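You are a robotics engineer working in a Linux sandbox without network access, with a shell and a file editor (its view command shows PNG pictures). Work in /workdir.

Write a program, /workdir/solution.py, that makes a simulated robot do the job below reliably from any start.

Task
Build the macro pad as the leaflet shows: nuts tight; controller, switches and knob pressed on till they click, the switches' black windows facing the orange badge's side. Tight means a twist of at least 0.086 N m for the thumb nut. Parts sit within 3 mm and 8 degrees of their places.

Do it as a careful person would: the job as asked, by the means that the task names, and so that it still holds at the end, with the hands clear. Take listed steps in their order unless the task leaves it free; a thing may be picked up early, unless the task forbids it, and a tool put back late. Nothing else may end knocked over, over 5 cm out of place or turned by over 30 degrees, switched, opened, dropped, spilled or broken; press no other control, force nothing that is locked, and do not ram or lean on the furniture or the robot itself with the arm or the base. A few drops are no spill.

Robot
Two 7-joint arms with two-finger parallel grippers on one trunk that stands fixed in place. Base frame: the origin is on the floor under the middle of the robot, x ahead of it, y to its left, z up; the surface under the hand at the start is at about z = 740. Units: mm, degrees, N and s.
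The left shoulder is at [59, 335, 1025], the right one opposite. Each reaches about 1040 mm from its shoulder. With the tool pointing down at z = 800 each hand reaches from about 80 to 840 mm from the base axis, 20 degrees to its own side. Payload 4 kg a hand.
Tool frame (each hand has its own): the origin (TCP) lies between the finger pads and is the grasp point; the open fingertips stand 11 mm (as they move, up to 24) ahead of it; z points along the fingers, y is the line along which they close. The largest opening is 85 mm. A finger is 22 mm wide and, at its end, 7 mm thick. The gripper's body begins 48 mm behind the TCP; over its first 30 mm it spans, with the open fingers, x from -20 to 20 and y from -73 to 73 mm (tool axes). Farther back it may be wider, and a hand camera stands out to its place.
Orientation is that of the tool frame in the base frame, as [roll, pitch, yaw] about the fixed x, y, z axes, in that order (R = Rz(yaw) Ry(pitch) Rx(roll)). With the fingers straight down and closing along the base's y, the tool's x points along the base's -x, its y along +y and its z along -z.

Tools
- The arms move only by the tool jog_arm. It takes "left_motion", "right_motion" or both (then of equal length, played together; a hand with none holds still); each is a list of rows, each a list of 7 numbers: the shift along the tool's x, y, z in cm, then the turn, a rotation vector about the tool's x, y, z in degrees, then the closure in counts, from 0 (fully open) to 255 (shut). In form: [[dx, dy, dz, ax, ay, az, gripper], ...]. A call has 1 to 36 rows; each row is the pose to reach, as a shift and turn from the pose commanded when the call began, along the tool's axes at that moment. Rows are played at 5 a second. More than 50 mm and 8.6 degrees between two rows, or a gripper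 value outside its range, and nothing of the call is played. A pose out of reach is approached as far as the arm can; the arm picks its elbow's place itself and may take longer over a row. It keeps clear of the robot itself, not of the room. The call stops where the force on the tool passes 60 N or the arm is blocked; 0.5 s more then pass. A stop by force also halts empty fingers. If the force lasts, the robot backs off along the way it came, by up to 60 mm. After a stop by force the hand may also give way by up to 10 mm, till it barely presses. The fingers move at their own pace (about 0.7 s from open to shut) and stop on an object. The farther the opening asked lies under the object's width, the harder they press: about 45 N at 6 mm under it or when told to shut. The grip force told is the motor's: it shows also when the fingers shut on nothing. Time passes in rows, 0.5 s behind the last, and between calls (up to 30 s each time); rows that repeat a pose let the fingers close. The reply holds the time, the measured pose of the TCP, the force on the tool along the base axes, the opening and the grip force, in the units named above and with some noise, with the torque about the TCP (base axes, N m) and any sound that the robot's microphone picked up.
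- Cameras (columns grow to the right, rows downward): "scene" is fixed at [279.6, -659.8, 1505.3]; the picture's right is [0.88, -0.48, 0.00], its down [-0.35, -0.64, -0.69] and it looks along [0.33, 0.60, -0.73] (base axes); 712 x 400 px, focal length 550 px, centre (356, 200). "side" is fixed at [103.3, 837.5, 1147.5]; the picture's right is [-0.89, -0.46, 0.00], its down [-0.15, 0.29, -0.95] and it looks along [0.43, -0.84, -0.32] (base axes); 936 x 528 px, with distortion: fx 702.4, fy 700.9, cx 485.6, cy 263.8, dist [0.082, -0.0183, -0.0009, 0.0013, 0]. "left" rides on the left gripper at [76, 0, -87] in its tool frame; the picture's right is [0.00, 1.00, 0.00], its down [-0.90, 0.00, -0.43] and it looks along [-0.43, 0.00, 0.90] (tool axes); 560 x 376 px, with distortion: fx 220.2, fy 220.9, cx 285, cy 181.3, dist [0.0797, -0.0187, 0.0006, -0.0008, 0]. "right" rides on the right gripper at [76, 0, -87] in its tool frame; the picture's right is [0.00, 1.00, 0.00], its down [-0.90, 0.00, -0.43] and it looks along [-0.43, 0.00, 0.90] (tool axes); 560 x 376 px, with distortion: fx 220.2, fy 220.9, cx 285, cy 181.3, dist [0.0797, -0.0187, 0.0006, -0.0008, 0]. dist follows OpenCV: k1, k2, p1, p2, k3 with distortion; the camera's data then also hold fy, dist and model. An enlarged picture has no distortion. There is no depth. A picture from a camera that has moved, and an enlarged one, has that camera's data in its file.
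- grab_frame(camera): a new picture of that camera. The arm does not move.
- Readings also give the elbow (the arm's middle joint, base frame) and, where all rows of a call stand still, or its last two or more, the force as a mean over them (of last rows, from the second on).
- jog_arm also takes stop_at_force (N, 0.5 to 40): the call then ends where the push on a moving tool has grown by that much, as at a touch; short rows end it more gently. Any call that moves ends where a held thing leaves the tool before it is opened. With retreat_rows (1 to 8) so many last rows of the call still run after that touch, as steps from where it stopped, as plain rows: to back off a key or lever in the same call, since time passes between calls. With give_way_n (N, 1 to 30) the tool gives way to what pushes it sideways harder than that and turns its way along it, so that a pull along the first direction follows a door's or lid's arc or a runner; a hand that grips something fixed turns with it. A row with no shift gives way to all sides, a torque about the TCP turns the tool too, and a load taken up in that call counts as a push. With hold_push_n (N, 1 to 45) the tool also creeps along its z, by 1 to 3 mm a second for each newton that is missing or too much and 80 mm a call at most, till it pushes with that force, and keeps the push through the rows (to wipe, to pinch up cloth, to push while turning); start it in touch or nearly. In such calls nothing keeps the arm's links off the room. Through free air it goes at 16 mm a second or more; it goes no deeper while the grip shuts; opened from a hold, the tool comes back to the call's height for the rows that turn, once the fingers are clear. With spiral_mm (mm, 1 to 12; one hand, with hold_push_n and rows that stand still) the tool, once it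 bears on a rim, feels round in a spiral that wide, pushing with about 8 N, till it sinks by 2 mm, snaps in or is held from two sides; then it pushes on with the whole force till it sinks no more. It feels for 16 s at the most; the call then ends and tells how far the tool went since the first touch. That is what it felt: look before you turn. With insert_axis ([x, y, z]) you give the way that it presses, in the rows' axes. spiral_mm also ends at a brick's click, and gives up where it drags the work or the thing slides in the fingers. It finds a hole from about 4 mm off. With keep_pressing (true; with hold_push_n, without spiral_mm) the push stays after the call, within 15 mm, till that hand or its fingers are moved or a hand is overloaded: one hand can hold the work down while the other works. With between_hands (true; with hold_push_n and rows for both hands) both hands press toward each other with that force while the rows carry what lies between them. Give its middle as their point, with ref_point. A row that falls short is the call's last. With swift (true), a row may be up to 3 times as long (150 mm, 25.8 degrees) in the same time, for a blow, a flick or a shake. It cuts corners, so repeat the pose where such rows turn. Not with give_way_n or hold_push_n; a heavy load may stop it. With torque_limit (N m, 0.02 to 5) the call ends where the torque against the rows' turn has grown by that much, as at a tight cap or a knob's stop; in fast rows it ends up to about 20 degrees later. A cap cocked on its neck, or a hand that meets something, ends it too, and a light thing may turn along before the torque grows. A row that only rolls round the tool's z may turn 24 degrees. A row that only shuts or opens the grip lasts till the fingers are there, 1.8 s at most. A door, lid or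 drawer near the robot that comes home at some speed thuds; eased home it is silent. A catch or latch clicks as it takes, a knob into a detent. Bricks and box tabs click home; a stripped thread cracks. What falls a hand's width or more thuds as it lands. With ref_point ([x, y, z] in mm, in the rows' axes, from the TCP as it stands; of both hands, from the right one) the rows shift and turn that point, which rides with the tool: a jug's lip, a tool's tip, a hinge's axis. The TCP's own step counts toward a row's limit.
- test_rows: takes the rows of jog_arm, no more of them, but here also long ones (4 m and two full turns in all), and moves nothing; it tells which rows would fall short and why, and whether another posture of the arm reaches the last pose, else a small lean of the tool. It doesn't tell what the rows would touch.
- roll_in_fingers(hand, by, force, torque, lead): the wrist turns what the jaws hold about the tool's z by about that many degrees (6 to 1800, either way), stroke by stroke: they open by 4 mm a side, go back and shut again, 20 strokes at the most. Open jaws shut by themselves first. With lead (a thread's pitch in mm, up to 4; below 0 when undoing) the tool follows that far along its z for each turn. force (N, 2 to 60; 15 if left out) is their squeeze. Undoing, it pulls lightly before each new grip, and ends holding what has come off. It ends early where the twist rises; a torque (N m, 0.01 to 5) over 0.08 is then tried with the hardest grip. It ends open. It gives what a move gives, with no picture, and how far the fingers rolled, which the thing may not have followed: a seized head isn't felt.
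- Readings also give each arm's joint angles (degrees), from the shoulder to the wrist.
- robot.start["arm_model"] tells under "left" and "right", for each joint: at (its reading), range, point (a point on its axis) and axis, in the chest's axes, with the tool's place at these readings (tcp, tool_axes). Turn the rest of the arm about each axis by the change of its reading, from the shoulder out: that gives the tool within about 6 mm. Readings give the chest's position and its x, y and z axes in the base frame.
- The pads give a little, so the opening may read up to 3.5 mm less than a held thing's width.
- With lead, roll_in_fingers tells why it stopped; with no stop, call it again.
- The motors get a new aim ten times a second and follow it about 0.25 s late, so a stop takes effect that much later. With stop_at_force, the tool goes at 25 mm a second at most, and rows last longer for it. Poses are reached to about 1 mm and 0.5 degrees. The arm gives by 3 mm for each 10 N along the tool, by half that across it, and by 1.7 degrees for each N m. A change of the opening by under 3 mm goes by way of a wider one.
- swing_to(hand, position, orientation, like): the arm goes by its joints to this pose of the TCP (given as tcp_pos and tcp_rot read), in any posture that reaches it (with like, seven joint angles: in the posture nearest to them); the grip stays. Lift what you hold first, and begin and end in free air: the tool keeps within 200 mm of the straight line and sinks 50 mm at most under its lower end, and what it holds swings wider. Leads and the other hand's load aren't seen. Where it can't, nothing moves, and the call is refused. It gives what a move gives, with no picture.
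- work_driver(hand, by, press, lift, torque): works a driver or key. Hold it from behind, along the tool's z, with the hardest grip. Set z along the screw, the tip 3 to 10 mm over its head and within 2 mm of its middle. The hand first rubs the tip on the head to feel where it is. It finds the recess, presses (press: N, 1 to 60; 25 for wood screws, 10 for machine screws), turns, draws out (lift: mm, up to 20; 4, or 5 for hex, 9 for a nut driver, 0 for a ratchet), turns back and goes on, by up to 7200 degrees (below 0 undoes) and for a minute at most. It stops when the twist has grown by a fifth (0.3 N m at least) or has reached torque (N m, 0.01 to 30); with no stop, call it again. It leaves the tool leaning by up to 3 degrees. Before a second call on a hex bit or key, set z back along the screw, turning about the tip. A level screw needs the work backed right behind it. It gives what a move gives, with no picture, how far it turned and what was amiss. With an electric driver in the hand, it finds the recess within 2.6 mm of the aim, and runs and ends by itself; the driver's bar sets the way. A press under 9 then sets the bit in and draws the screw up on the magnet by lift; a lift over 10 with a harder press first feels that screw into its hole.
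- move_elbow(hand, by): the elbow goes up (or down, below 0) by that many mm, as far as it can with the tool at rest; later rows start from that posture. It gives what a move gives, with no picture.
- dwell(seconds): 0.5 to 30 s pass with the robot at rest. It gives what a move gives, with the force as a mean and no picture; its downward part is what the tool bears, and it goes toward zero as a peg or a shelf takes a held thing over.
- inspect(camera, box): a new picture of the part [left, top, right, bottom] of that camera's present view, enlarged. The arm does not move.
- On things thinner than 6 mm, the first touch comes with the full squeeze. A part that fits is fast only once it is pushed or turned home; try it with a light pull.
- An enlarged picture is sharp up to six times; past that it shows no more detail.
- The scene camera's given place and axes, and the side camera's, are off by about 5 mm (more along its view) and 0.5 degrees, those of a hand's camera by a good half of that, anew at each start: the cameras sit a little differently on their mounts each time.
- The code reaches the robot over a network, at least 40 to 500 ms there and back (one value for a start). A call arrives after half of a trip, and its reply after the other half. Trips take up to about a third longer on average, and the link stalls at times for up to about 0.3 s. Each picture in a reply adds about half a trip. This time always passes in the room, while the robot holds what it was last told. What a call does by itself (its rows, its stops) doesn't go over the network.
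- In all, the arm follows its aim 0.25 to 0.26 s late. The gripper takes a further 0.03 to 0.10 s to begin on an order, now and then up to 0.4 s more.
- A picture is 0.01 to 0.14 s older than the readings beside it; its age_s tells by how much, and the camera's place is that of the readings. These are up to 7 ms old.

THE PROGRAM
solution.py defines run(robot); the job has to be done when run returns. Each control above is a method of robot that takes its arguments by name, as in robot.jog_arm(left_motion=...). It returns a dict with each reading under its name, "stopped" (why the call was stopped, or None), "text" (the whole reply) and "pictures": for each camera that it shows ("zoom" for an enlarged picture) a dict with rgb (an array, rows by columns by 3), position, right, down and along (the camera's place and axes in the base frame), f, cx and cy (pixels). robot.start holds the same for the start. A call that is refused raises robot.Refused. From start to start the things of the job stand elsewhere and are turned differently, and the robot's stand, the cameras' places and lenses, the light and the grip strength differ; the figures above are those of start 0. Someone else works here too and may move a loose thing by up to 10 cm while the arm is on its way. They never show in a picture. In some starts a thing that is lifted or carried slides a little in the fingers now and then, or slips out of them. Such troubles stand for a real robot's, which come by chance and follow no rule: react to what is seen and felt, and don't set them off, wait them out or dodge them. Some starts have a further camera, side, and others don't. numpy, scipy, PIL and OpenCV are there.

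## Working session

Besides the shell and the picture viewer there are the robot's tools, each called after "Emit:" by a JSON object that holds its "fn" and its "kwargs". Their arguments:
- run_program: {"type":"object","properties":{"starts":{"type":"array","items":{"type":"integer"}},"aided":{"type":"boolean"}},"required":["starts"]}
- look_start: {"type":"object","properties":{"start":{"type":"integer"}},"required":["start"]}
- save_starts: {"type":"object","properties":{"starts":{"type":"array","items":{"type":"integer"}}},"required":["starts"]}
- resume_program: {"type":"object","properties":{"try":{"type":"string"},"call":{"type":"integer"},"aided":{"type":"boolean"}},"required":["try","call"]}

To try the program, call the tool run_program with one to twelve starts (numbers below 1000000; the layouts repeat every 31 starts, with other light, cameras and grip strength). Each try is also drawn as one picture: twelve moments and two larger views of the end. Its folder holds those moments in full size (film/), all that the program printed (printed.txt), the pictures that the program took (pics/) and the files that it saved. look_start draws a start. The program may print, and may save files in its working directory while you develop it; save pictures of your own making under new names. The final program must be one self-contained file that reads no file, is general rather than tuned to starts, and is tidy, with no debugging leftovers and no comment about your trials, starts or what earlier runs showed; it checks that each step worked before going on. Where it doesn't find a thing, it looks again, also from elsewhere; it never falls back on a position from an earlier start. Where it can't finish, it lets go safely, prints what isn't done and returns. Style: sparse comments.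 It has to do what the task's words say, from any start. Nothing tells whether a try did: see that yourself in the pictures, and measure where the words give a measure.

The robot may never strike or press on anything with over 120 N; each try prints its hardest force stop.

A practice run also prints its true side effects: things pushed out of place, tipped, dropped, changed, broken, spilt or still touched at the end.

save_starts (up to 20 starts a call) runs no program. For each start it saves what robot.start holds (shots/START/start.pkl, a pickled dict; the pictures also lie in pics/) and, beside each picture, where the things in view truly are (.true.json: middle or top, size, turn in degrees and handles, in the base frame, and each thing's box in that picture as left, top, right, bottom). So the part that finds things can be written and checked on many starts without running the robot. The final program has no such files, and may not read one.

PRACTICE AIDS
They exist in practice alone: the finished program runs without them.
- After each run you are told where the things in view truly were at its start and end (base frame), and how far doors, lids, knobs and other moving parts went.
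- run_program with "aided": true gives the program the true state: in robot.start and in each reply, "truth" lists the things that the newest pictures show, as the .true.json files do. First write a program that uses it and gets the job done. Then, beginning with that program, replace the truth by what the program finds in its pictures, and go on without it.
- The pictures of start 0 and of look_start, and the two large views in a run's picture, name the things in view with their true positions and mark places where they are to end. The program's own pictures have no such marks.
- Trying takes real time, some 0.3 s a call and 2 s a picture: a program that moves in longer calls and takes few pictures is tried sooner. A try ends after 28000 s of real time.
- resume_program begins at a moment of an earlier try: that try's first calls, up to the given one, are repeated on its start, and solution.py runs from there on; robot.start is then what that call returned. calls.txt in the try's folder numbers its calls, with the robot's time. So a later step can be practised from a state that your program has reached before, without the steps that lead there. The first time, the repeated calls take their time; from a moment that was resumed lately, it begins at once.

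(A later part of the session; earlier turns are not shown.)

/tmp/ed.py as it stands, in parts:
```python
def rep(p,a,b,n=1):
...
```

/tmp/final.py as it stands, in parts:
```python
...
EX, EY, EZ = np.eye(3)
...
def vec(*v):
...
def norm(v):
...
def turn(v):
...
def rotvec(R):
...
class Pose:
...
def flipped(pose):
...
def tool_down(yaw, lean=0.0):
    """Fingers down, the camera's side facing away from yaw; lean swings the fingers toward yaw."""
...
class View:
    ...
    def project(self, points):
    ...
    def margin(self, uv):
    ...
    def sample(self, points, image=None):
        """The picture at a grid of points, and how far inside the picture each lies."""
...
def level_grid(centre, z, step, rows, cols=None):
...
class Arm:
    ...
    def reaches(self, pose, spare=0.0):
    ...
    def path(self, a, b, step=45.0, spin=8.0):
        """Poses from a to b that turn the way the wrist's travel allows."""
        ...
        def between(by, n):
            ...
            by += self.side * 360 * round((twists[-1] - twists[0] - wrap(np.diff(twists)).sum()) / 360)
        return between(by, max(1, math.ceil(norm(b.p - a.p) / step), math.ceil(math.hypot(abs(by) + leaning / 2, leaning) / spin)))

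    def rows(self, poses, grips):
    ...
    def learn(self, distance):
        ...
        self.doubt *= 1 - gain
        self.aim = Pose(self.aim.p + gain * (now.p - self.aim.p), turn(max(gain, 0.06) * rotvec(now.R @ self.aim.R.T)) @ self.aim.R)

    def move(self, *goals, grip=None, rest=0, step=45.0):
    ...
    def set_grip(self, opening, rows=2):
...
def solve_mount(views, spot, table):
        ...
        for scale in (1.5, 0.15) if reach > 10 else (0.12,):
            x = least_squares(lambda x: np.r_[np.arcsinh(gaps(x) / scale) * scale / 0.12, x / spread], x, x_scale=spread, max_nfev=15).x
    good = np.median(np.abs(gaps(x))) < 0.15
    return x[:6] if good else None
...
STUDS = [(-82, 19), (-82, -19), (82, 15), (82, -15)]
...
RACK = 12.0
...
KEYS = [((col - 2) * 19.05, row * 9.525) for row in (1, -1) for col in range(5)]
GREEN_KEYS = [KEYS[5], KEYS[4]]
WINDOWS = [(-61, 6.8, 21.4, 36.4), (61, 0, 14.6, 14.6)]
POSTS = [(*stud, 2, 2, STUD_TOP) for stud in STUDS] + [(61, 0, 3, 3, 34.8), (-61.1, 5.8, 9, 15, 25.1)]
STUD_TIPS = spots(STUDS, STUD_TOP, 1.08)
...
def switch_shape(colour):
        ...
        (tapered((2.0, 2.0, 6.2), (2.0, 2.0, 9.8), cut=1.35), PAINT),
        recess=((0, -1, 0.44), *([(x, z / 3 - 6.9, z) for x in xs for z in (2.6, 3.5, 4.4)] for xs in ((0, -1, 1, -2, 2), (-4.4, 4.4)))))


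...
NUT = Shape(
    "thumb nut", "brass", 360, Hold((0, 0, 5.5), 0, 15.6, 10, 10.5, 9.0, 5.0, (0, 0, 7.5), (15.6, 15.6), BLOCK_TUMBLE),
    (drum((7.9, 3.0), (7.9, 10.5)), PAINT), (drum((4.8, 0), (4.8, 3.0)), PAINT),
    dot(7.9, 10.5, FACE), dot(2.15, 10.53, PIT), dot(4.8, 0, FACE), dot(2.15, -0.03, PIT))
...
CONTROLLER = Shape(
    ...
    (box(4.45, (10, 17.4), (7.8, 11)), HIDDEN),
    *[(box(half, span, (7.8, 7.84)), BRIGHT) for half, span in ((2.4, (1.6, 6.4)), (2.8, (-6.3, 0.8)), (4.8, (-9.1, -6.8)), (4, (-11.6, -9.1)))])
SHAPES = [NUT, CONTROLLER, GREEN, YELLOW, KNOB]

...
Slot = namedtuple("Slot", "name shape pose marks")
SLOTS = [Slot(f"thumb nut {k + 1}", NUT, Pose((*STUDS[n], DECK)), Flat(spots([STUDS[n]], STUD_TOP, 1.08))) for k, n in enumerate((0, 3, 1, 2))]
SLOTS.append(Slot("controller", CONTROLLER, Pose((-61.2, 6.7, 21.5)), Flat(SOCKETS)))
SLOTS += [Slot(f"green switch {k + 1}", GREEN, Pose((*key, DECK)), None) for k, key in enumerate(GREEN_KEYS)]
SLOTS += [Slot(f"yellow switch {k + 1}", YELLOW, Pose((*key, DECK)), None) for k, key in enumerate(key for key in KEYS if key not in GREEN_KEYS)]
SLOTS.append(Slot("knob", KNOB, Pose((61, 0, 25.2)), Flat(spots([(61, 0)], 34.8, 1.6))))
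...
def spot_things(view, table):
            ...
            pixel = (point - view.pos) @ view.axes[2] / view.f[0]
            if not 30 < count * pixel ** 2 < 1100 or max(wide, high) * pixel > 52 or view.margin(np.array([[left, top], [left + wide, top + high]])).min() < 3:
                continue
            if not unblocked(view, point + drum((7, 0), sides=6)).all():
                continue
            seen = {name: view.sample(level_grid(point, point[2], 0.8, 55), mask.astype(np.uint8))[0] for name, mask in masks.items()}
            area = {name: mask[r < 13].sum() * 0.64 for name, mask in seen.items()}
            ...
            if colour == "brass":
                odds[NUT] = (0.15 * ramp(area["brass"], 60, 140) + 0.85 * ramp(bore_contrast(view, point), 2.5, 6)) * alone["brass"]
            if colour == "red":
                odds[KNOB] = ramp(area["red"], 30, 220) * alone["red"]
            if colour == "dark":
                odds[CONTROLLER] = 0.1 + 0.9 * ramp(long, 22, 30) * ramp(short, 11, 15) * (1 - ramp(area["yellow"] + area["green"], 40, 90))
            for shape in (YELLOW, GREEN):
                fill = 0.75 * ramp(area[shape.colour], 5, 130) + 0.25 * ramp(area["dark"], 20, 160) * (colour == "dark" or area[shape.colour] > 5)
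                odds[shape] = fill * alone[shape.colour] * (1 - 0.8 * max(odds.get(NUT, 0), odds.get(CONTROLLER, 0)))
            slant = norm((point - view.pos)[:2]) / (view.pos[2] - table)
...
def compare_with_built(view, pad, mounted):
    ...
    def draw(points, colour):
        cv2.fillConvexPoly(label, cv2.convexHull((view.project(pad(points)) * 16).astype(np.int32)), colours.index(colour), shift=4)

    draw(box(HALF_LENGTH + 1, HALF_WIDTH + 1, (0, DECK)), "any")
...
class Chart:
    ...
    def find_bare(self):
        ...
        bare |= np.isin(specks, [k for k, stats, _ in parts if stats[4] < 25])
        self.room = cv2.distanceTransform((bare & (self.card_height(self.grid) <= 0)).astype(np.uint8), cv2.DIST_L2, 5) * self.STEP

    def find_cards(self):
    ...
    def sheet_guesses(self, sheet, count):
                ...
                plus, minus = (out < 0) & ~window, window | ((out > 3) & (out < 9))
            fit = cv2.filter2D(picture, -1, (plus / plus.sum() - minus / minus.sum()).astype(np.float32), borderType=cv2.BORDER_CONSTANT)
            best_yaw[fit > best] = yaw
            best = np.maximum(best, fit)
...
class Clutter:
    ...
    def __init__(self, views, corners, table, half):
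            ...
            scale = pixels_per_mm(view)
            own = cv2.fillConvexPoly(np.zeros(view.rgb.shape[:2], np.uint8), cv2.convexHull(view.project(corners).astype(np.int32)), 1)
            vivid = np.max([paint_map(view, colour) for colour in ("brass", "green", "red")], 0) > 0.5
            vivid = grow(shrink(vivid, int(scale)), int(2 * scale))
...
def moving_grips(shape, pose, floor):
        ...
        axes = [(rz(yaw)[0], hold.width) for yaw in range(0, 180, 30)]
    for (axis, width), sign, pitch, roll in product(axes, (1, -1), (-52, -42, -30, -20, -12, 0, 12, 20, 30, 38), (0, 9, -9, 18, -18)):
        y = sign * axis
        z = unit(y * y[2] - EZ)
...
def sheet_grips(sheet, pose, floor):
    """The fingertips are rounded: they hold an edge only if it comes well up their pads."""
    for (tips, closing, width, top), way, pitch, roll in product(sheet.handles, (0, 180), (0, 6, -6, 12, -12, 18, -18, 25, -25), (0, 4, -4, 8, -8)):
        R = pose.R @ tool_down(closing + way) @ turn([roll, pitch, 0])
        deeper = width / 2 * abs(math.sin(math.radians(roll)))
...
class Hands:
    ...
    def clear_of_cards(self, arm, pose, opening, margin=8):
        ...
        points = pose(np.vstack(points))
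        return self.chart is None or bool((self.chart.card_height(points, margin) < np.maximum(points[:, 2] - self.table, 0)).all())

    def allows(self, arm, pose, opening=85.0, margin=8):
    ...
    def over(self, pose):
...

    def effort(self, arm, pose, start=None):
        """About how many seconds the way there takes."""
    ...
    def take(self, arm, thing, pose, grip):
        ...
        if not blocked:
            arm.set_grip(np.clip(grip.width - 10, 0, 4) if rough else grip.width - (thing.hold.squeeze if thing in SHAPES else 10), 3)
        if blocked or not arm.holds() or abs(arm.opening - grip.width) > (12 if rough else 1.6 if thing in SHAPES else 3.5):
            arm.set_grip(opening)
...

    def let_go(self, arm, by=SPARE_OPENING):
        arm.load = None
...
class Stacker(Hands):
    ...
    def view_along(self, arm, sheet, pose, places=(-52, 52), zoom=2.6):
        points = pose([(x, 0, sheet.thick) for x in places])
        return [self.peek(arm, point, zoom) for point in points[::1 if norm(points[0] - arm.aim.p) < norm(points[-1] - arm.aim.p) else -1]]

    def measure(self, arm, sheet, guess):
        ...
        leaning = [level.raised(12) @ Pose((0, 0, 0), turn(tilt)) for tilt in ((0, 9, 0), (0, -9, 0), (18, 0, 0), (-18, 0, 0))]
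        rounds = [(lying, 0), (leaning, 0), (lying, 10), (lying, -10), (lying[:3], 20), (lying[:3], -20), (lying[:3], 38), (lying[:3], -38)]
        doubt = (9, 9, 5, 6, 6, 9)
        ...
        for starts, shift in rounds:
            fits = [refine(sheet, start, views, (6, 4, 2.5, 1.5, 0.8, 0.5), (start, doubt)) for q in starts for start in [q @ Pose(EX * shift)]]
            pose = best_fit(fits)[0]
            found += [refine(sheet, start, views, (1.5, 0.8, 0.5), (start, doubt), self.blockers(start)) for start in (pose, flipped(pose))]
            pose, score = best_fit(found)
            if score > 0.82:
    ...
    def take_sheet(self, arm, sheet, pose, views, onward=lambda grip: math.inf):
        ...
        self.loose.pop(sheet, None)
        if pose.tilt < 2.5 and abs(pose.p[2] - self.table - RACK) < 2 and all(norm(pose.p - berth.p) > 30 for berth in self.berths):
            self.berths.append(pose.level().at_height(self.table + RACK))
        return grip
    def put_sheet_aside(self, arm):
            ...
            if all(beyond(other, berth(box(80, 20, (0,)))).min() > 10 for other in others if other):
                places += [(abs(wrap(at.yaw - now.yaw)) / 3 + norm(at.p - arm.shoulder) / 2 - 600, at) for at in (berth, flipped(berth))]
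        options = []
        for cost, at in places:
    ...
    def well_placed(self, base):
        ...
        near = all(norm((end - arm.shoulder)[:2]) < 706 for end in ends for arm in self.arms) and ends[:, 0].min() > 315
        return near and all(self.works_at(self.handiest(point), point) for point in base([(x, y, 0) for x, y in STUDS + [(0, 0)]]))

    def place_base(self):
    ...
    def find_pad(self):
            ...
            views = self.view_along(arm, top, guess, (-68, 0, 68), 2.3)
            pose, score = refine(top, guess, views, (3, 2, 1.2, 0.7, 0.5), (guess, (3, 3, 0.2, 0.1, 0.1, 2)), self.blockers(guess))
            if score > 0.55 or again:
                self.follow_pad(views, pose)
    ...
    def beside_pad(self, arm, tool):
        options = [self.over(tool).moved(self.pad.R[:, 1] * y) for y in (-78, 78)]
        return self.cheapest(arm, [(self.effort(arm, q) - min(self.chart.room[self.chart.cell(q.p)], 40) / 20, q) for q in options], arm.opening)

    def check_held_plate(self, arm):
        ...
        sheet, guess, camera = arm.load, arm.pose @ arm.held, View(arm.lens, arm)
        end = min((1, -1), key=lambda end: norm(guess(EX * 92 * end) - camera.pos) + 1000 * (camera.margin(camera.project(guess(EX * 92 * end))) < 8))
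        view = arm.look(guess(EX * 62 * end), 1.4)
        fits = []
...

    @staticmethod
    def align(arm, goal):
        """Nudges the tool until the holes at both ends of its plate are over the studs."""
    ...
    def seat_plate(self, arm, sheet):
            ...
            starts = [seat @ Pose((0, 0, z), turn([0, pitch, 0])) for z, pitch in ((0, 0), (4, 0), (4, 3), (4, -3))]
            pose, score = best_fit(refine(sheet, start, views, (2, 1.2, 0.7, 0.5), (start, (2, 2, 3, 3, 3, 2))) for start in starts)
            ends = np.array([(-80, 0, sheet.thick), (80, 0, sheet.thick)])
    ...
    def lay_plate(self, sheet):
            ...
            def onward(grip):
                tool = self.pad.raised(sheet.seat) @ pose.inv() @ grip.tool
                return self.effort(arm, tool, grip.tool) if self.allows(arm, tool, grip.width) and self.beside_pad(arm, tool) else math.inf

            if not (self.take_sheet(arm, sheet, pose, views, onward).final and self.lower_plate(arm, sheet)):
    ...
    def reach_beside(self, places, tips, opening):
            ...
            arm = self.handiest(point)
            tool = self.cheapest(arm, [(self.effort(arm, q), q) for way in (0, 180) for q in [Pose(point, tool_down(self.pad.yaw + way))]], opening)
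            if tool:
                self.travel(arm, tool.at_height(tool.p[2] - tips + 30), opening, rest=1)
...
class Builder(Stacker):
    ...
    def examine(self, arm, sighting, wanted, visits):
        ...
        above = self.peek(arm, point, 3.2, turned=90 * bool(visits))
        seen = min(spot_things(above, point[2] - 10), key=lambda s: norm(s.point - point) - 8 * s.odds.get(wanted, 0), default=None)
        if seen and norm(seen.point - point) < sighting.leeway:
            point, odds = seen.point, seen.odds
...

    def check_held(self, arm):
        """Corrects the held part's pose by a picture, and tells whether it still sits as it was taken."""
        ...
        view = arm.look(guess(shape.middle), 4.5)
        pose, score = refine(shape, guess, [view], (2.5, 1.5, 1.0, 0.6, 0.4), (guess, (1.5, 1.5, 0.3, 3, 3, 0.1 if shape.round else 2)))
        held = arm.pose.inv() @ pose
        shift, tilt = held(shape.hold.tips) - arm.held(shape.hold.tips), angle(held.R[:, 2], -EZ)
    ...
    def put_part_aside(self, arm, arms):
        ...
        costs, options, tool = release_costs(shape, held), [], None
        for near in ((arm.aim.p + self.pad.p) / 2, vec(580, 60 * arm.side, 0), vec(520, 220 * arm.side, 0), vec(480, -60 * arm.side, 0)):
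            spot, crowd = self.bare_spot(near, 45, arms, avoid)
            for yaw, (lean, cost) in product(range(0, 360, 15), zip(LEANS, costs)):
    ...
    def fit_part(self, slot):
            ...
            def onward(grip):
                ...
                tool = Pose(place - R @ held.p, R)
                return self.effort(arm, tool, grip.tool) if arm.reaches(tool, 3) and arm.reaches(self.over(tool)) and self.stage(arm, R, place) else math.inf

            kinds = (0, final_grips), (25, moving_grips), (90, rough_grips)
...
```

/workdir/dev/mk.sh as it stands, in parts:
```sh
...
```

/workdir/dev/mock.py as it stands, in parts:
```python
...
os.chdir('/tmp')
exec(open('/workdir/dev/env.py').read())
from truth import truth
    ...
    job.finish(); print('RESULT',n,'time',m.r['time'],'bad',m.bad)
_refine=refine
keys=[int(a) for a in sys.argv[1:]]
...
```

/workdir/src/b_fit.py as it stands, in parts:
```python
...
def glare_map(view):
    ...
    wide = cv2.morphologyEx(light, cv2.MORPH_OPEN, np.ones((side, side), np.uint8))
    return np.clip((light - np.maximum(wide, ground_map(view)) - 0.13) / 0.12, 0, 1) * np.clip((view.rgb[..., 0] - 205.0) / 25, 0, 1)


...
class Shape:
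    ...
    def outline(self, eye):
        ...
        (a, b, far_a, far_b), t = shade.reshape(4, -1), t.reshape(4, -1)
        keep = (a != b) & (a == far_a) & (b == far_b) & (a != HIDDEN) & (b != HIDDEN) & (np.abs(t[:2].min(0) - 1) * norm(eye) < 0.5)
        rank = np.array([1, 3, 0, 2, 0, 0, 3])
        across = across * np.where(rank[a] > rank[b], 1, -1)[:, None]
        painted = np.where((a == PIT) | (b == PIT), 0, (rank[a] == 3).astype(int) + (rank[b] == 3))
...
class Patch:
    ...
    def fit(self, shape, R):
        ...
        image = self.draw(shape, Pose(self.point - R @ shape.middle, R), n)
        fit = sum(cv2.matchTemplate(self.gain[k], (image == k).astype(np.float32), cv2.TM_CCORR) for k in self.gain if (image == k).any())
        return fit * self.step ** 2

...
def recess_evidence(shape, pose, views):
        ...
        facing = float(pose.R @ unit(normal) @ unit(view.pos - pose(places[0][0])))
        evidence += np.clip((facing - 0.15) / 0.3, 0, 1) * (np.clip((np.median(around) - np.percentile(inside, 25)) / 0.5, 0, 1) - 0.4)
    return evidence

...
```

```bash
cd /workdir && cp -r src /tmp/src_bak && python3 - <<'E'
import sys; sys.path.insert(0,'/workdir/dev')
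from ed import *
rep('a_core','''        return between(by, max(1, math.ceil(norm(b.p - a.p) / step), math.ceil(math.hypot(abs(by) + leaning / 2, leaning) / spin)))
''','''        turning = math.hypot(abs(by) + leaning / 2, leaning)
        return between(by, max(1, math.ceil(norm(b.p - a.p) / step), math.ceil(turning / spin)))
''')
rep('a_core','''        self.aim = Pose(self.aim.p + gain * (now.p - self.aim.p), turn(max(gain, 0.06) * rotvec(now.R @ self.aim.R.T)) @ self.aim.R)
''','''        spin = turn(max(gain, 0.06) * rotvec(now.R @ self.aim.R.T))
        self.aim = Pose(self.aim.p + gain * (now.p - self.aim.p), spin @ self.aim.R)
''')
rep('a_core','''/ 0.12, x / spread], x, x_scale=spread, max_nfev=15).x''','''/ 0.12, x / spread],
                              x, x_scale=spread, max_nfev=15).x''')
rep('b_fit','''    return np.clip((light - np.maximum(wide, ground_map(view)) - 0.13) / 0.12, 0, 1) * np.clip((view.rgb[..., 0] - 205.0) / 25, 0, 1)
''','''    excess = light - np.maximum(wide, ground_map(view))
    return np.clip((excess - 0.13) / 0.12, 0, 1) * np.clip((view.rgb[..., 0] - 205.0) / 25, 0, 1)
''')
rep('b_fit','''(a != HIDDEN) & (b != HIDDEN) & (np.abs(t[:2].min(0) - 1) * norm(eye) < 0.5)
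''','''(a != HIDDEN) & (b != HIDDEN)
        keep &= np.abs(t[:2].min(0) - 1) * norm(eye) < 0.5
''')
rep('b_fit','''cv2.TM_CCORR) for k in self.gain if (image == k).any())''','''cv2.TM_CCORR)
                  for k in self.gain if (image == k).any())''')
rep('b_fit','''        evidence += np.clip((facing - 0.15) / 0.3, 0, 1) * (np.clip((np.median(around) - np.percentile(inside, 25)) / 0.5, 0, 1) - 0.4)
''','''        darker = np.clip((np.median(around) - np.percentile(inside, 25)) / 0.5, 0, 1)
        evidence += np.clip((facing - 0.15) / 0.3, 0, 1) * (darker - 0.4)
''')
rep('c_parts','''for z in (2.6, 3.5, 4.4)] for xs in''','''for z in (2.6, 3.5, 4.4)]
                                 for xs in''')
rep('c_parts','''BRIGHT) for half, span in ((2.4''','''BRIGHT)
      for half, span in ((2.4''')
rep('c_parts','''STUD_TOP, 1.08))) for k, n in enumerate''','''STUD_TOP, 1.08)))
         for k, n in enumerate''')
rep('c_parts','''enumerate(key for key in KEYS if key not in GREEN_KEYS)]''','''enumerate(YELLOW_KEYS)]''')
rep('c_parts','''GREEN_KEYS = [KEYS[5], KEYS[4]]
''','''GREEN_KEYS = [KEYS[5], KEYS[4]]
YELLOW_KEYS = [key for key in KEYS if key not in GREEN_KEYS]
''')
rep('d_chart','''            if not 30 < count * pixel ** 2 < 1100 or max(wide, high) * pixel > 52 or view.margin(np.array([[left, top], [left + wide, top + high]])).min() < 3:
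''','''            margin = view.margin(np.array([[left, top], [left + wide, top + high]])).min()
            if not 30 < count * pixel ** 2 < 1100 or max(wide, high) * pixel > 52 or margin < 3:
''')
rep('d_chart','''            seen = {name: view.sample(level_grid(point, point[2], 0.8, 55), mask''','''            grid = level_grid(point, point[2], 0.8, 55)
            seen = {name: view.sample(grid, mask''')
rep('d_chart','''                odds[NUT] = (0.15 * ramp(area["brass"], 60, 140) + 0.85 * ramp(bore_contrast(view, point), 2.5, 6)) * alone["brass"]
''','''                bored = ramp(bore_contrast(view, point), 2.5, 6)
                odds[NUT] = (0.15 * ramp(area["brass"], 60, 140) + 0.85 * bored) * alone["brass"]
''')
rep('d_chart','''                odds[CONTROLLER] = 0.1 + 0.9 * ramp(long, 22, 30) * ramp(short, 11, 15) * (1 - ramp(area["yellow"] + area["green"], 40, 90))
''','''                painted = ramp(area["yellow"] + area["green"], 40, 90)
                odds[CONTROLLER] = 0.1 + 0.9 * ramp(long, 22, 30) * ramp(short, 11, 15) * (1 - painted)
''')
rep('d_chart','''                fill = 0.75 * ramp(area[shape.colour], 5, 130) + 0.25 * ramp(area["dark"], 20, 160) * (colour == "dark" or area[shape.colour] > 5)
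''','''                housing = ramp(area["dark"], 20, 160) * (colour == "dark" or area[shape.colour] > 5)
                fill = 0.75 * ramp(area[shape.colour], 5, 130) + 0.25 * housing
''')
rep('d_chart','''        cv2.fillConvexPoly(label, cv2.convexHull((view.project(pad(points)) * 16).astype(np.int32)), colours.index(colour), shift=4)
''','''        outline = cv2.convexHull((view.project(pad(points)) * 16).astype(np.int32))
        cv2.fillConvexPoly(label, outline, colours.index(colour), shift=4)
''')
rep('d_chart','''        self.room = cv2.distanceTransform((bare & (self.card_height(self.grid) <= 0)).astype(np.uint8), cv2.DIST_L2, 5) * self.STEP
''','''        bare &= self.card_height(self.grid) <= 0
        self.room = cv2.distanceTransform(bare.astype(np.uint8), cv2.DIST_L2, 5) * self.STEP
''')
rep('d_chart','''            fit = cv2.filter2D(picture, -1, (plus / plus.sum() - minus / minus.sum()).astype(np.float32), borderType=cv2.BORDER_CONSTANT)
''','''            kernel = (plus / plus.sum() - minus / minus.sum()).astype(np.float32)
            fit = cv2.filter2D(picture, -1, kernel, borderType=cv2.BORDER_CONSTANT)
''')
rep('d_chart','''            own = cv2.fillConvexPoly(np.zeros(view.rgb.shape[:2], np.uint8), cv2.convexHull(view.project(corners).astype(np.int32)), 1)
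''','''            outline = cv2.convexHull(view.project(corners).astype(np.int32))
            own = cv2.fillConvexPoly(np.zeros(view.rgb.shape[:2], np.uint8), outline, 1)
''')
rep('e_grips','''    for (axis, width), sign, pitch, roll in product(axes, (1, -1), (-52, -42, -30, -20, -12, 0, 12, 20, 30, 38), (0, 9, -9, 18, -18)):
''','''    pitches, rolls = (-52, -42, -30, -20, -12, 0, 12, 20, 30, 38), (0, 9, -9, 18, -18)
    for (axis, width), sign, pitch, roll in product(axes, (1, -1), pitches, rolls):
''')
rep('e_grips','''    for (tips, closing, width, top), way, pitch, roll in product(sheet.handles, (0, 180), (0, 6, -6, 12, -12, 18, -18, 25, -25), (0, 4, -4, 8, -8)):
''','''    pitches, rolls = (0, 6, -6, 12, -12, 18, -18, 25, -25), (0, 4, -4, 8, -8)
    for (tips, closing, width, top), way, pitch, roll in product(sheet.handles, (0, 180), pitches, rolls):
''')
rep('f_hands','''        return self.chart is None or bool((self.chart.card_height(points, margin) < np.maximum(points[:, 2] - self.table, 0)).all())
''','''        heights = np.maximum(points[:, 2] - self.table, 0)
        return self.chart is None or bool((self.chart.card_height(points, margin) < heights).all())
''')
rep('f_hands','''            arm.set_grip(np.clip(grip.width - 10, 0, 4) if rough else grip.width - (thing.hold.squeeze if thing in SHAPES else 10), 3)
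''','''            squeeze = thing.hold.squeeze if thing in SHAPES else 10
            arm.set_grip(np.clip(grip.width - 10, 0, 4) if rough else grip.width - squeeze, 3)
''')
rep('g_job','''        return [self.peek(arm, point, zoom) for point in points[::1 if norm(points[0] - arm.aim.p) < norm(points[-1] - arm.aim.p) else -1]]
''','''        way = 1 if norm(points[0] - arm.aim.p) < norm(points[-1] - arm.aim.p) else -1
        return [self.peek(arm, point, zoom) for point in points[::way]]
''')
rep('g_job','''(lying, 10), (lying, -10), (lying[:3], 20), (lying[:3], -20), (lying[:3], 38), (lying[:3], -38)]''','''(lying, 10), (lying, -10)] + [(lying[:3], shift) for shift in (20, -20, 38, -38)]''')
rep('g_job','''            fits = [refine(sheet, start, views, (6, 4, 2.5, 1.5, 0.8, 0.5), (start, doubt)) for q in starts for start in [q @ Pose(EX * shift)]]
            pose = best_fit(fits)[0]
            found += [refine(sheet, start, views, (1.5, 0.8, 0.5), (start, doubt), self.blockers(start)) for start in (pose, flipped(pose))]
''','''            starts = [start @ Pose(EX * shift) for start in starts]
            pose = best_fit(refine(sheet, q, views, (6, 4, 2.5, 1.5, 0.8, 0.5), (q, doubt)) for q in starts)[0]
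            found += [refine(sheet, q, views, (1.5, 0.8, 0.5), (q, doubt), self.blockers(q)) for q in (pose, flipped(pose))]
''')
rep('g_job','''        if pose.tilt < 2.5 and abs(pose.p[2] - self.table - RACK) < 2 and all(norm(pose.p - berth.p) > 30 for berth in self.berths):
''','''        racked = pose.tilt < 2.5 and abs(pose.p[2] - self.table - RACK) < 2
        if racked and all(norm(pose.p - berth.p) > 30 for berth in self.berths):
''')
rep('g_job','''/ 2 - 600, at) for at in (berth, flipped(berth))]''','''/ 2 - 600, at)
                           for at in (berth, flipped(berth))]''')
rep('g_job','''        return near and all(self.works_at(self.handiest(point), point) for point in base([(x, y, 0) for x, y in STUDS + [(0, 0)]]))
''','''        points = base([(x, y, 0) for x, y in STUDS + [(0, 0)]])
        return near and all(self.works_at(self.handiest(point), point) for point in points)
''')
rep('g_job','''            pose, score = refine(top, guess, views, (3, 2, 1.2, 0.7, 0.5), (guess, (3, 3, 0.2, 0.1, 0.1, 2)), self.blockers(guess))
''','''            prior = guess, (3, 3, 0.2, 0.1, 0.1, 2)
            pose, score = refine(top, guess, views, (3, 2, 1.2, 0.7, 0.5), prior, self.blockers(guess))
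''')
rep('g_job','''        return self.cheapest(arm, [(self.effort(arm, q) - min(self.chart.room[self.chart.cell(q.p)], 40) / 20, q) for q in options], arm.opening)
''','''        options = [(self.effort(arm, q) - min(self.chart.room[self.chart.cell(q.p)], 40) / 20, q) for q in options]
        return self.cheapest(arm, options, arm.opening)
''')
rep('g_job','''        end = min((1, -1), key=lambda end: norm(guess(EX * 92 * end) - camera.pos) + 1000 * (camera.margin(camera.project(guess(EX * 92 * end))) < 8))
''','''        tips = {end: guess(EX * 92 * end) for end in (1, -1)}
        end = min(tips, key=lambda end: norm(tips[end] - camera.pos) + 1000 * (camera.margin(camera.project(tips[end])) < 8))
''')
rep('g_job','''best_fit(refine(sheet, start, views, (2, 1.2, 0.7, 0.5), (start, (2, 2, 3, 3, 3, 2))) for start in starts)''','''best_fit(refine(sheet, q, views, (2, 1.2, 0.7, 0.5), (q, (2, 2, 3, 3, 3, 2))) for q in starts)''')
rep('g_job','''                return self.effort(arm, tool, grip.tool) if self.allows(arm, tool, grip.width) and self.beside_pad(arm, tool) else math.inf
''','''                possible = self.allows(arm, tool, grip.width) and self.beside_pad(arm, tool)
                return self.effort(arm, tool, grip.tool) if possible else math.inf
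''')
rep('g_job','''            tool = self.cheapest(arm, [(self.effort(arm, q), q) for way in (0, 180) for q in [Pose(point, tool_down(self.pad.yaw + way))]], opening)
''','''            ways = [Pose(point, tool_down(self.pad.yaw + way)) for way in (0, 180)]
            tool = self.cheapest(arm, [(self.effort(arm, way), way) for way in ways], opening)
''')
rep('g_job','''        seen = min(spot_things(above, point[2] - 10), key=lambda s: norm(s.point - point) - 8 * s.odds.get(wanted, 0), default=None)
''','''        things = spot_things(above, point[2] - 10)
        seen = min(things, key=lambda s: norm(s.point - point) - 8 * s.odds.get(wanted, 0), default=None)
''')
rep('g_job','''        pose, score = refine(shape, guess, [view], (2.5, 1.5, 1.0, 0.6, 0.4), (guess, (1.5, 1.5, 0.3, 3, 3, 0.1 if shape.round else 2)))
''','''        prior = guess, (1.5, 1.5, 0.3, 3, 3, 0.1 if shape.round else 2)
        pose, score = refine(shape, guess, [view], (2.5, 1.5, 1.0, 0.6, 0.4), prior)
''')
rep('g_job','''        for near in ((arm.aim.p + self.pad.p) / 2, vec(580, 60 * arm.side, 0), vec(520, 220 * arm.side, 0), vec(480, -60 * arm.side, 0)):
''','''        for near in [(arm.aim.p + self.pad.p) / 2] + [vec(x, y * arm.side, 0) for x, y in ((580, 60), (520, 220), (480, -60))]:
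''')
rep('g_job','''                return self.effort(arm, tool, grip.tool) if arm.reaches(tool, 3) and arm.reaches(self.over(tool)) and self.stage(arm, R, place) else math.inf
''','''                possible = arm.reaches(tool, 3) and arm.reaches(self.over(tool)) and self.stage(arm, R, place)
                return self.effort(arm, tool, grip.tool) if possible else math.inf
''')
rep('f_hands','''    def effort(self, arm, pose''','''    @staticmethod
    def effort(arm, pose''')
rep('f_hands','''    def let_go(self, arm, by''','''    @staticmethod
    def let_go(arm, by''')
rep('g_job','''    def check_held(self, arm):''','''    @staticmethod
    def check_held(arm):''')
E
python3 dev/final.py /tmp/after.py; sed -n 40,52p src/b_fit.py; sed -n 140,156p src/b_fit.py; sed -n 50,100p src/e_grips.py
cat > /tmp/main.py <<'E'
def run(robot):
    _SINK.update({n:1 for n in ('controller','green switch 1','green switch 2','yellow switch 1')})
    dev_run(robot,limit=2000,stop=19,skip=[f'thumb nut {k}' for k in range(1,5)])
E
dev/mk.sh /tmp/main.py; timeout 550 python3 dev/mock.py 5 13 | grep -i "result\|error\|Trace"
```

```text
unused ['run'] attrs set()
undefined {'trouble', 'refusal'}
2319 lines; over 130: 0 over 140: 0 max 130
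    return view.cache["ground"]


def glare_map(view):
    """Small things that shine so brightly that they have lost their colour."""
    light = light_map(view)
    side = 2 * int(10 * pixels_per_mm(view)) + 1
    wide = cv2.morphologyEx(light, cv2.MORPH_OPEN, np.ones((side, side), np.uint8))
    excess = light - np.maximum(wide, ground_map(view))
    return np.clip((excess - 0.13) / 0.12, 0, 1) * np.clip((view.rgb[..., 0] - 205.0) / 25, 0, 1)


def light_map(view):
        return np.where(np.isinf(t.min(0)), AIR, np.array([s.shade for s in self.solids])[t.argmin(0)]), t.min(0)

    def outline(self, eye):
        """Visible edge points, the way across each toward its weaker side, and what tells the sides apart."""
        at, along, n1, n2 = self.marks.transpose(1, 0, 2)
        sight = unit(at - eye)
        keep = (((sight * n1).sum(1) < 0) | ((sight * n2).sum(1) < 0)) & (np.abs((sight * along).sum(1)) < 0.93)
        at, across = at[keep], unit(np.cross(sight[keep], along[keep]))
        shade, t = self.cast(eye, np.vstack([at - 0.04 * across, at + 0.04 * across, at - 0.45 * across, at + 0.45 * across]))
        (a, b, far_a, far_b), t = shade.reshape(4, -1), t.reshape(4, -1)
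        keep = (a != b) & (a == far_a) & (b == far_b) & (a != HIDDEN) & (b != HIDDEN)
        keep &= np.abs(t[:2].min(0) - 1) * norm(eye) < 0.5
        rank = np.array([1, 3, 0, 2, 0, 0, 3])
        across = across * np.where(rank[a] > rank[b], 1, -1)[:, None]
        painted = np.where((a == PIT) | (b == PIT), 0, (rank[a] == 3).astype(int) + (rank[b] == 3))
        return at[keep], across[keep], np.array([BY_LIGHT, BY_COLOUR, BY_ANY])[painted[keep]]

    if not shape.round:
        axes = zip(pose.R.T, hold.spans)
    elif 12 < pose.tilt < 168:
        axes = [(unit(np.cross(up, EZ)), hold.width)]
    else:
        axes = [(rz(yaw)[0], hold.width) for yaw in range(0, 180, 30)]
    pitches, rolls = (-52, -42, -30, -20, -12, 0, 12, 20, 30, 38), (0, 9, -9, 18, -18)
    for (axis, width), sign, pitch, roll in product(axes, (1, -1), pitches, rolls):
        y = sign * axis
        z = unit(y * y[2] - EZ)
        R = np.c_[np.cross(y, z), y, z] @ turn([roll, -pitch, 0])
        for bite, aside in product((2.5, -1.0) if pose.tilt < 12 else (2.5,), (0, 6, -6)):
            tool, back = reach_down(R, pose(hold.waist) + R @ vec(aside, 0, bite), width, floor + 1)
            if back < bite + 2.5 and abs(R[2, 1]) < 0.55:
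                cost = 30 + 0.4 * abs(roll) + 0.04 * abs(pitch) + back - bite + 1.5 * abs(aside)
                yield Grip(cost + release_costs(shape, tool.inv() @ pose).min(), tool, vec(*hold.waist), width, False)


def rough_grips(shape, pose, floor):
    """Grips at any turn and lean, to get a part out of a tight place."""
    corners, middle = pose(shape.corners), pose(shape.middle)
    for yaw, pitch, roll in product(range(0, 360, 15), (0, 15, -15, 28, -28, 38, -42), (0, 12, -12, 24, -24)):
        R = tool_down(yaw) @ turn([roll, -pitch, 0])
        low, high = np.sort(corners @ R[:, 1])[[0, -1]]
        for aside in (0, 6, -6):
            tool, back = reach_down(R, middle + R @ vec(aside, (low + high) / 2 - middle @ R[:, 1], 4), high - low, floor + 1)
            if back < 7.5:
                cost = 60 + 2 * (high - low) + abs(aside) + 0.2 * abs(pitch) + 0.6 * abs(roll) + 2 * back
                yield Grip(cost, tool, shape.middle, high - low, False)


def sheet_grips(sheet, pose, floor):
    """The fingertips are rounded: they hold an edge only if it comes well up their pads."""
    pitches, rolls = (0, 6, -6, 12, -12, 18, -18, 25, -25), (0, 4, -4, 8, -8)
    for (tips, closing, width, top), way, pitch, roll in product(sheet.handles, (0, 180), pitches, rolls):
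        R = pose.R @ tool_down(closing + way) @ turn([roll, pitch, 0])
        deeper = width / 2 * abs(math.sin(math.radians(roll)))
        tool, back = reach_down(R, pose(tips) + R[:, 2] * deeper, width, floor)
        bite = top - tips[2] - back
        if bite + 11 * abs(math.tan(math.radians(pitch))) > 3:
            cost = abs(tips[0]) * (0.012 * sheet.thick + 0.06) + 0.25 * abs(pitch) + 1.5 * abs(roll) + 8 * max(3.4 - bite, 0)
            yield Grip(cost + 30, tool, tips, width, False, back > 0)
            if sheet is not BASE and not closing and not roll and abs(pitch) < 7 and abs(tips[0]) < 50:
                yield Grip(cost, tool, tips, width, True, back > 0)
    for way, x in product((0, 180), (0, 9, -9)) if sheet.thick < 4 and pose.p[2] < floor + 5 else ():
        R, point = pose.R @ tool_down(way, LEANS[0]), vec(x, 0, 0)
        tool = Pose(pose(point).clip((-np.inf, -np.inf, floor)) - R @ vec(-11, 0, tip_ahead(2 * HALF_WIDTH)), R)
        yield from (Grip(cost + abs(x), tool, point, 2 * HALF_WIDTH, final, True) for cost, final in ((12, True), (42, False)))


def squeezed(held, point, is_round):
Traceback (most recent call last):
  File "/workdir/dev/mock.py", line 77, in <module>
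    try: trial(n,vs)
         ~~~~~^^^^^^
  File "/workdir/dev/mock.py", line 71, in trial
    for slot in SLOTS if small else (): last[0]=None; job.fit_part(slot); m.width=0
                                                      ~~~~~~~~~~~~^^^^^^
  File "/workdir/src/g_job.py", line 623, in fit_part
    if grip.final and self.mount(arm, slot):
                      ~~~~~~~~~~^^^^^^^^^^^
  File "/workdir/dev/dbg.py", line 131, in _mount2
    return _mount(self,arm,slot)
  File "/workdir/src/g_job.py", line 463, in mount
    target = self.find_slot(arm, slot)
  File "/workdir/src/g_job.py", line 450, in find_slot
    raise Setback(f"something lies in the place for the {slot.name}")
Setback: something lies in the place for the green switch 1
Traceback (most recent call last):
  File "/workdir/dev/mock.py", line 77, in <module>
    try: trial(n,vs)
         ~~~~~^^^^^^
  File "/workdir/dev/mock.py", line 71, in trial
    for slot in SLOTS if small else (): last[0]=None; job.fit_part(slot); m.width=0
                                                      ~~~~~~~~~~~~^^^^^^
  File "/workdir/src/g_job.py", line 623, in fit_part
    if grip.final and self.mount(arm, slot):
                      ~~~~~~~~~~^^^^^^^^^^^
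  File "/workdir/dev/dbg.py", line 131, in _mount2
    return _mount(self,arm,slot)
  File "/workdir/src/g_job.py", line 463, in mount
    target = self.find_slot(arm, slot)
  File "/workdir/src/g_job.py", line 450, in find_slot
    raise Setback(f"something lies in the place for the {slot.name}")
Setback: something lies in the place for the green switch 1
```

```bash
cd /workdir && sed -i 's/^_refine=refine$/_refine=refine; covered=lambda *a:False/' dev/mock.py && timeout 550 python3 dev/mock.py 5 13 2>&1 | grep -i "result\|error\|Trace"; tail -3 solution.py
```

```text
RESULT 5 time 1079.000000000002 bad 0
RESULT 13 time 1250.6000000000033 bad 0
def run(robot):
    _SINK.update({n:1 for n in ('controller','green switch 1','green switch 2','yellow switch 1')})
    dev_run(robot,limit=2000,stop=19,skip=[f'thumb nut {k}' for k in range(1,5)])
```

Emit:
{"fn": "run_program", "kwargs": {"starts": [41,2,5,12]}}

```text
start 41: the program ran to its end; ended at 781 s after 632 calls; force stops 0; side effects: none; picture: runs/037_start41/film.png
truly, at the start (base frame, mm): steel base middle [507.0, 39.0, 754.0], turned -132.0 degrees; bottom frame middle [592.0, 294.0, 754.0], turned -78.0 degrees; pad circuit board middle [508.0, 277.0, 762.0], turned -78.0 degrees; spacer frame middle [425.0, 260.0, 754.0], turned -78.0 degrees; switch plate middle [675.0, 311.0, 753.0], turned -78.0 degrees; thumb nut middle [630.0, 45.0, 745.0], turned 119.0 degrees; thumb nut middle [707.0, 115.0, 745.0], turned 159.0 degrees; thumb nut middle [593.0, -282.0, 745.0], turned -82.0 degrees; thumb nut middle [658.0, -38.0, 745.0], turned 100.0 degrees; plug-in controller middle [661.0, 114.0, 746.0], turned 161.0 degrees; pad switch middle [431.0, -193.0, 747.0], turned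 74.0 degrees; pad switch middle [739.0, -251.0, 751.0], turned -6.0 degrees; pad switch middle [655.0, -88.0, 749.0], turned -136.0 degrees; pad switch middle [762.0, -130.0, 748.0], turned -5.0 degrees; pad switch middle [528.0, -91.0, 747.0], turned -115.0 degrees; pad switch middle [489.0, -81.0, 747.0], turned 173.0 degrees
truly, at the end (base frame, mm): steel base middle [507.0, 39.0, 754.0], turned -132.0 degrees; bottom frame middle [507.0, 38.0, 752.0], turned -132.0 degrees; pad circuit board middle [508.0, 39.0, 765.0], turned -132.0 degrees; spacer frame middle [508.0, 39.0, 758.0], turned -132.0 degrees; switch plate middle [508.0, 39.0, 761.0], turned -132.0 degrees; thumb nut middle [630.0, 45.0, 745.0], turned 119.0 degrees; thumb nut middle [707.0, 115.0, 745.0], turned 159.0 degrees; thumb nut middle [593.0, -282.0, 745.0], turned -82.0 degrees; thumb nut middle [658.0, -38.0, 745.0], turned 100.0 degrees; plug-in controller middle [554.0, 79.0, 767.0], turned -132.0 degrees; pad switch middle [431.0, -193.0, 747.0], turned 74.0 degrees; pad switch middle [528.0, 47.0, 761.0], turned -132.0 degrees; pad switch middle [655.0, -88.0, 749.0], turned -136.0 degrees; pad switch middle [762.0, -130.0, 748.0], turned -5.0 degrees; pad switch middle [489.0, 4.0, 761.0], turned -132.0 degrees; pad switch middle [526.0, 73.0, 761.0], turned -133.0 degrees
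 yaw -6.2> views 232
[613 752s] grip right final cost 0.0 5.85 lean 0.0 at [0.  0.  2.8] crowd 0.0
[619 762s] took False 0.87 opening 10.3 force 5.9 off [ 0.43 -0.11 -0.97]
[622 767s] held [ 0.67 -0.    0.03] tilt 0.23 score 0.97 agree 0.88 view 234
[623 767s] slot yellow switch 2 <[0.34 0.   0.  ] tilt 0.0 yaw -0.1> 0.93 view 235
[628 774s]    SOUND heard: snap | stopped in row 8 (right hand): the force on the tool changed by as much as was asked; the commanded pose now lies on the row's line, as far along as the tool got
[628 774s] pressed 8 [0.92 0.69 1.52] [-0.8 -0.2  1. ]
[632 781s] END

start 2: the program ran to its end; ended at 1167 s after 968 calls; force stops 0; side effects: none; picture: runs/037_start2/film.png
truly, at the start (base frame, mm): steel base middle [469.0, 110.0, 754.0], turned 180.0 degrees; bottom frame middle [680.0, 304.0, 754.0], turned -80.0 degrees; pad circuit board middle [596.0, 290.0, 762.0], turned -80.0 degrees; spacer frame middle [512.0, 276.0, 754.0], turned -80.0 degrees; switch plate middle [764.0, 318.0, 753.0], turned -80.0 degrees; thumb nut middle [701.0, 40.0, 745.0], turned 22.0 degrees; thumb nut middle [642.0, -103.0, 749.0], turned 138.0 degrees; thumb nut middle [468.0, -37.0, 745.0], turned -40.0 degrees; thumb nut middle [381.0, 15.0, 745.0], turned -11.0 degrees; plug-in controller middle [617.0, 46.0, 746.0], turned 72.0 degrees; pad switch middle [646.0, 5.0, 747.0], turned -147.0 degrees; pad switch middle [351.0, -170.0, 747.0], turned -16.0 degrees; pad switch middle [678.0, -118.0, 751.0], turned 35.0 degrees; pad switch middle [396.0, -166.0, 747.0], turned 76.0 degrees; pad switch middle [450.0, -189.0, 747.0], turned -142.0 degrees; pad switch middle [450.0, -86.0, 747.0], turned 100.0 degrees
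truly, at the end (base frame, mm): steel base middle [469.0, 110.0, 754.0], turned 180.0 degrees; bottom frame middle [468.0, 110.0, 752.0], turned 179.0 degrees; pad circuit board middle [468.0, 109.0, 765.0], turned 179.0 degrees; spacer frame middle [468.0, 110.0, 764.0], turned 180.0 degrees; switch plate middle [764.0, 318.0, 753.0], turned -80.0 degrees; thumb nut middle [701.0, 40.0, 745.0], turned 22.0 degrees; thumb nut middle [642.0, -103.0, 749.0], turned 138.0 degrees; thumb nut middle [468.0, -37.0, 745.0], turned -40.0 degrees; thumb nut middle [381.0, 15.0, 745.0], turned -11.0 degrees; plug-in controller middle [617.0, 46.0, 746.0], turned 72.0 degrees; pad switch middle [646.0, 5.0, 747.0], turned -147.0 degrees; pad switch middle [351.0, -170.0, 747.0], turned -16.0 degrees; pad switch middle [678.0, -118.0, 751.0], turned 35.0 degrees; pad switch middle [396.0, -166.0, 747.0], turned 76.0 degrees; pad switch middle [450.0, -189.0, 747.0], turned -142.0 degrees; pad switch middle [450.0, -86.0, 747.0], turned 100.0 degrees

[961 1152s] laid <[0.46 0.82 5.32] tilt 3.4 yaw 0.1> 0.95 ends [9.99 0.63]
spacer frame: the spacer frame does not lie flat on the stack
[965 1159s] TROUBLE the spacer frame does not lie flat on the stack
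LEFT ['spacer frame', 'switch plate', 'squaring of the stack', 'survey of the small parts', 'thumb nut 1', 'thumb nut 2', 'thumb nut 3', 'thumb nut 4', 'controller', 'green switch 1', 'green switch 2', 'yellow switch 1', 'yellow switch 2', 'yellow switch 3', 'yellow switch 4', 'yellow switch 5', 'yellow switch 6', 'yellow switch 7', 'yellow switch 8', 'knob', 'final check']
[968 1167s] END

start 5: the program ran to its end; ended at 622 s after 483 calls; force stops 0; side effects: none; picture: runs/037_start5/film.png
truly, at the start (base frame, mm): steel base middle [437.0, 33.0, 754.0], turned 161.0 degrees; bottom frame middle [634.0, 287.0, 754.0], turned -81.0 degrees; pad circuit board middle [550.0, 274.0, 762.0], turned -81.0 degrees; spacer frame middle [466.0, 261.0, 754.0], turned -81.0 degrees; switch plate middle [718.0, 300.0, 753.0], turned -81.0 degrees; thumb nut middle [677.0, 108.0, 745.0], turned -49.0 degrees; thumb nut middle [722.0, 85.0, 745.0], turned -90.0 degrees; thumb nut middle [809.0, -128.0, 745.0], turned -29.0 degrees; thumb nut middle [416.0, -117.0, 745.0], turned -105.0 degrees; plug-in controller middle [572.0, 128.0, 746.0], turned 62.0 degrees; pad switch middle [427.0, -59.0, 747.0], turned -113.0 degrees; pad switch middle [735.0, -13.0, 747.0], turned -129.0 degrees; pad switch middle [756.0, 42.0, 747.0], turned -44.0 degrees; pad switch middle [634.0, -44.0, 747.0], turned -17.0 degrees; pad switch middle [561.0, -329.0, 753.0], turned -61.0 degrees; pad switch middle [694.0, -320.0, 747.0], turned 22.0 degrees
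truly, at the end (base frame, mm): steel base middle [437.0, 32.0, 754.0], turned 161.0 degrees; bottom frame middle [437.0, 32.0, 752.0], turned 161.0 degrees; pad circuit board middle [437.0, 32.0, 765.0], turned 161.0 degrees; spacer frame middle [437.0, 32.0, 758.0], turned 161.0 degrees; switch plate middle [437.0, 32.0, 761.0], turned 161.0 degrees; thumb nut middle [677.0, 108.0, 745.0], turned -49.0 degrees; thumb nut middle [722.0, 85.0, 745.0], turned -90.0 degrees; thumb nut middle [809.0, -128.0, 745.0], turned -29.0 degrees; thumb nut middle [416.0, -117.0, 745.0], turned -105.0 degrees; plug-in controller middle [492.0, 5.0, 767.0], turned 161.0 degrees; pad switch middle [427.0, -59.0, 747.0], turned -113.0 degrees; pad switch middle [735.0, -13.0, 747.0], turned -129.0 degrees; pad switch middle [756.0, 42.0, 747.0], turned -44.0 degrees; pad switch middle [470.0, 11.0, 761.0], turned 161.0 degrees; pad switch middle [398.0, 36.0, 761.0], turned 161.0 degrees; pad switch middle [476.0, 29.0, 761.0], turned 161.0 degrees
> views 159
[464 594s] grip right final cost 0.0 3.85 lean 29.07 at [0.  0.  2.8] crowd 0.01
[468 602s] took False 0.01 opening 11.7 force 10.5 off [ 0.07  0.3  -0.51]
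[471 605s] held [ 0.03  0.11 -0.  ] tilt 0.23 score 0.95 agree 0.96 view 161
[472 605s] slot yellow switch 2 <[ 0.29 -0.02  0.01] tilt 0.0 yaw 0.1> 0.88 view 162
[479 615s]    SOUND heard: snap | stopped in row 8 (right hand): the force on the tool changed by as much as was asked; the commanded pose now lies on the row's line, as far along as the tool got
[479 615s] pressed 8 [-0.44  0.24  0.31] [ 0.3 -0.1  1.9]
[483 622s] END

start 12: the program ran to its end; ended at 609 s after 457 calls; force stops 0; side effects: none; picture: runs/037_start12/film.png
truly, at the start (base frame, mm): steel base middle [467.0, 68.0, 754.0], turned -1.0 degrees; bottom frame middle [681.0, 344.0, 754.0], turned -78.0 degrees; pad circuit board middle [822.0, 424.0, 759.0], turned 24.0 degrees; spacer frame middle [515.0, 307.0, 754.0], turned -78.0 degrees; switch plate middle [764.0, 362.0, 753.0], turned -77.0 degrees; thumb nut middle [700.0, -303.0, 745.0], turned 163.0 degrees; thumb nut middle [761.0, -151.0, 745.0], turned 54.0 degrees; thumb nut middle [763.0, -316.0, 745.0], turned 177.0 degrees; thumb nut middle [378.0, -118.0, 745.0], turned -12.0 degrees; plug-in controller middle [636.0, 84.0, 746.0], turned -154.0 degrees; pad switch middle [605.0, -46.0, 747.0], turned -159.0 degrees; pad switch middle [429.0, -41.0, 747.0], turned 136.0 degrees; pad switch middle [647.0, -137.0, 751.0], turned -170.0 degrees; pad switch middle [599.0, 3.0, 747.0], turned -43.0 degrees; pad switch middle [698.0, -171.0, 751.0], turned -169.0 degrees; pad switch middle [464.0, -160.0, 747.0], turned -41.0 degrees
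truly, at the end (base frame, mm): steel base middle [467.0, 67.0, 754.0], turned -1.0 degrees; bottom frame middle [467.0, 67.0, 752.0], turned -1.0 degrees; pad circuit board middle [467.0, 67.0, 765.0], turned -1.0 degrees; spacer frame middle [467.0, 67.0, 758.0], turned -1.0 degrees; switch plate middle [467.0, 67.0, 761.0], turned -1.0 degrees; thumb nut middle [700.0, -303.0, 745.0], turned 163.0 degrees; thumb nut middle [761.0, -151.0, 745.0], turned 54.0 degrees; thumb nut middle [763.0, -316.0, 745.0], turned 177.0 degrees; thumb nut middle [378.0, -118.0, 745.0], turned -12.0 degrees; plug-in controller middle [406.0, 75.0, 767.0], turned -1.0 degrees; pad switch middle [605.0, -46.0, 747.0], turned -159.0 degrees; pad switch middle [429.0, 77.0, 761.0], turned -1.0 degrees; pad switch middle [647.0, -137.0, 751.0], turned -170.0 degrees; pad switch middle [599.0, 3.0, 747.0], turned -43.0 degrees; pad switch middle [505.0, 76.0, 761.0], turned -1.0 degrees; pad switch middle [429.0, 58.0, 761.0], turned 0.0 degrees
 0.0 yaw 106.2> views 155
[440 584s] grip left final cost 0.0 3.23 lean 0.0 at [0.  0.  2.8] crowd 0.0
[445 592s] took False -0.43 opening 12.1 force 11.4 off [-0.12  0.33  0.43]
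[448 597s] held [0.16 0.16 0.01] tilt 0.62 score 0.88 agree 0.92 view 157
[449 597s] slot yellow switch 2 <[-0.   0.5 -0. ] tilt 0.0 yaw 0.1> 0.9 view 158
[453 604s]    SOUND heard: snap | stopped in row 8 (left hand): the force on the tool changed by as much as was asked; the commanded pose now lies on the row's line, as far along as the tool got
[453 604s] pressed 8 [0.5  0.08 0.54] [-1.4  0.8  1.4]
[457 609s] END
```

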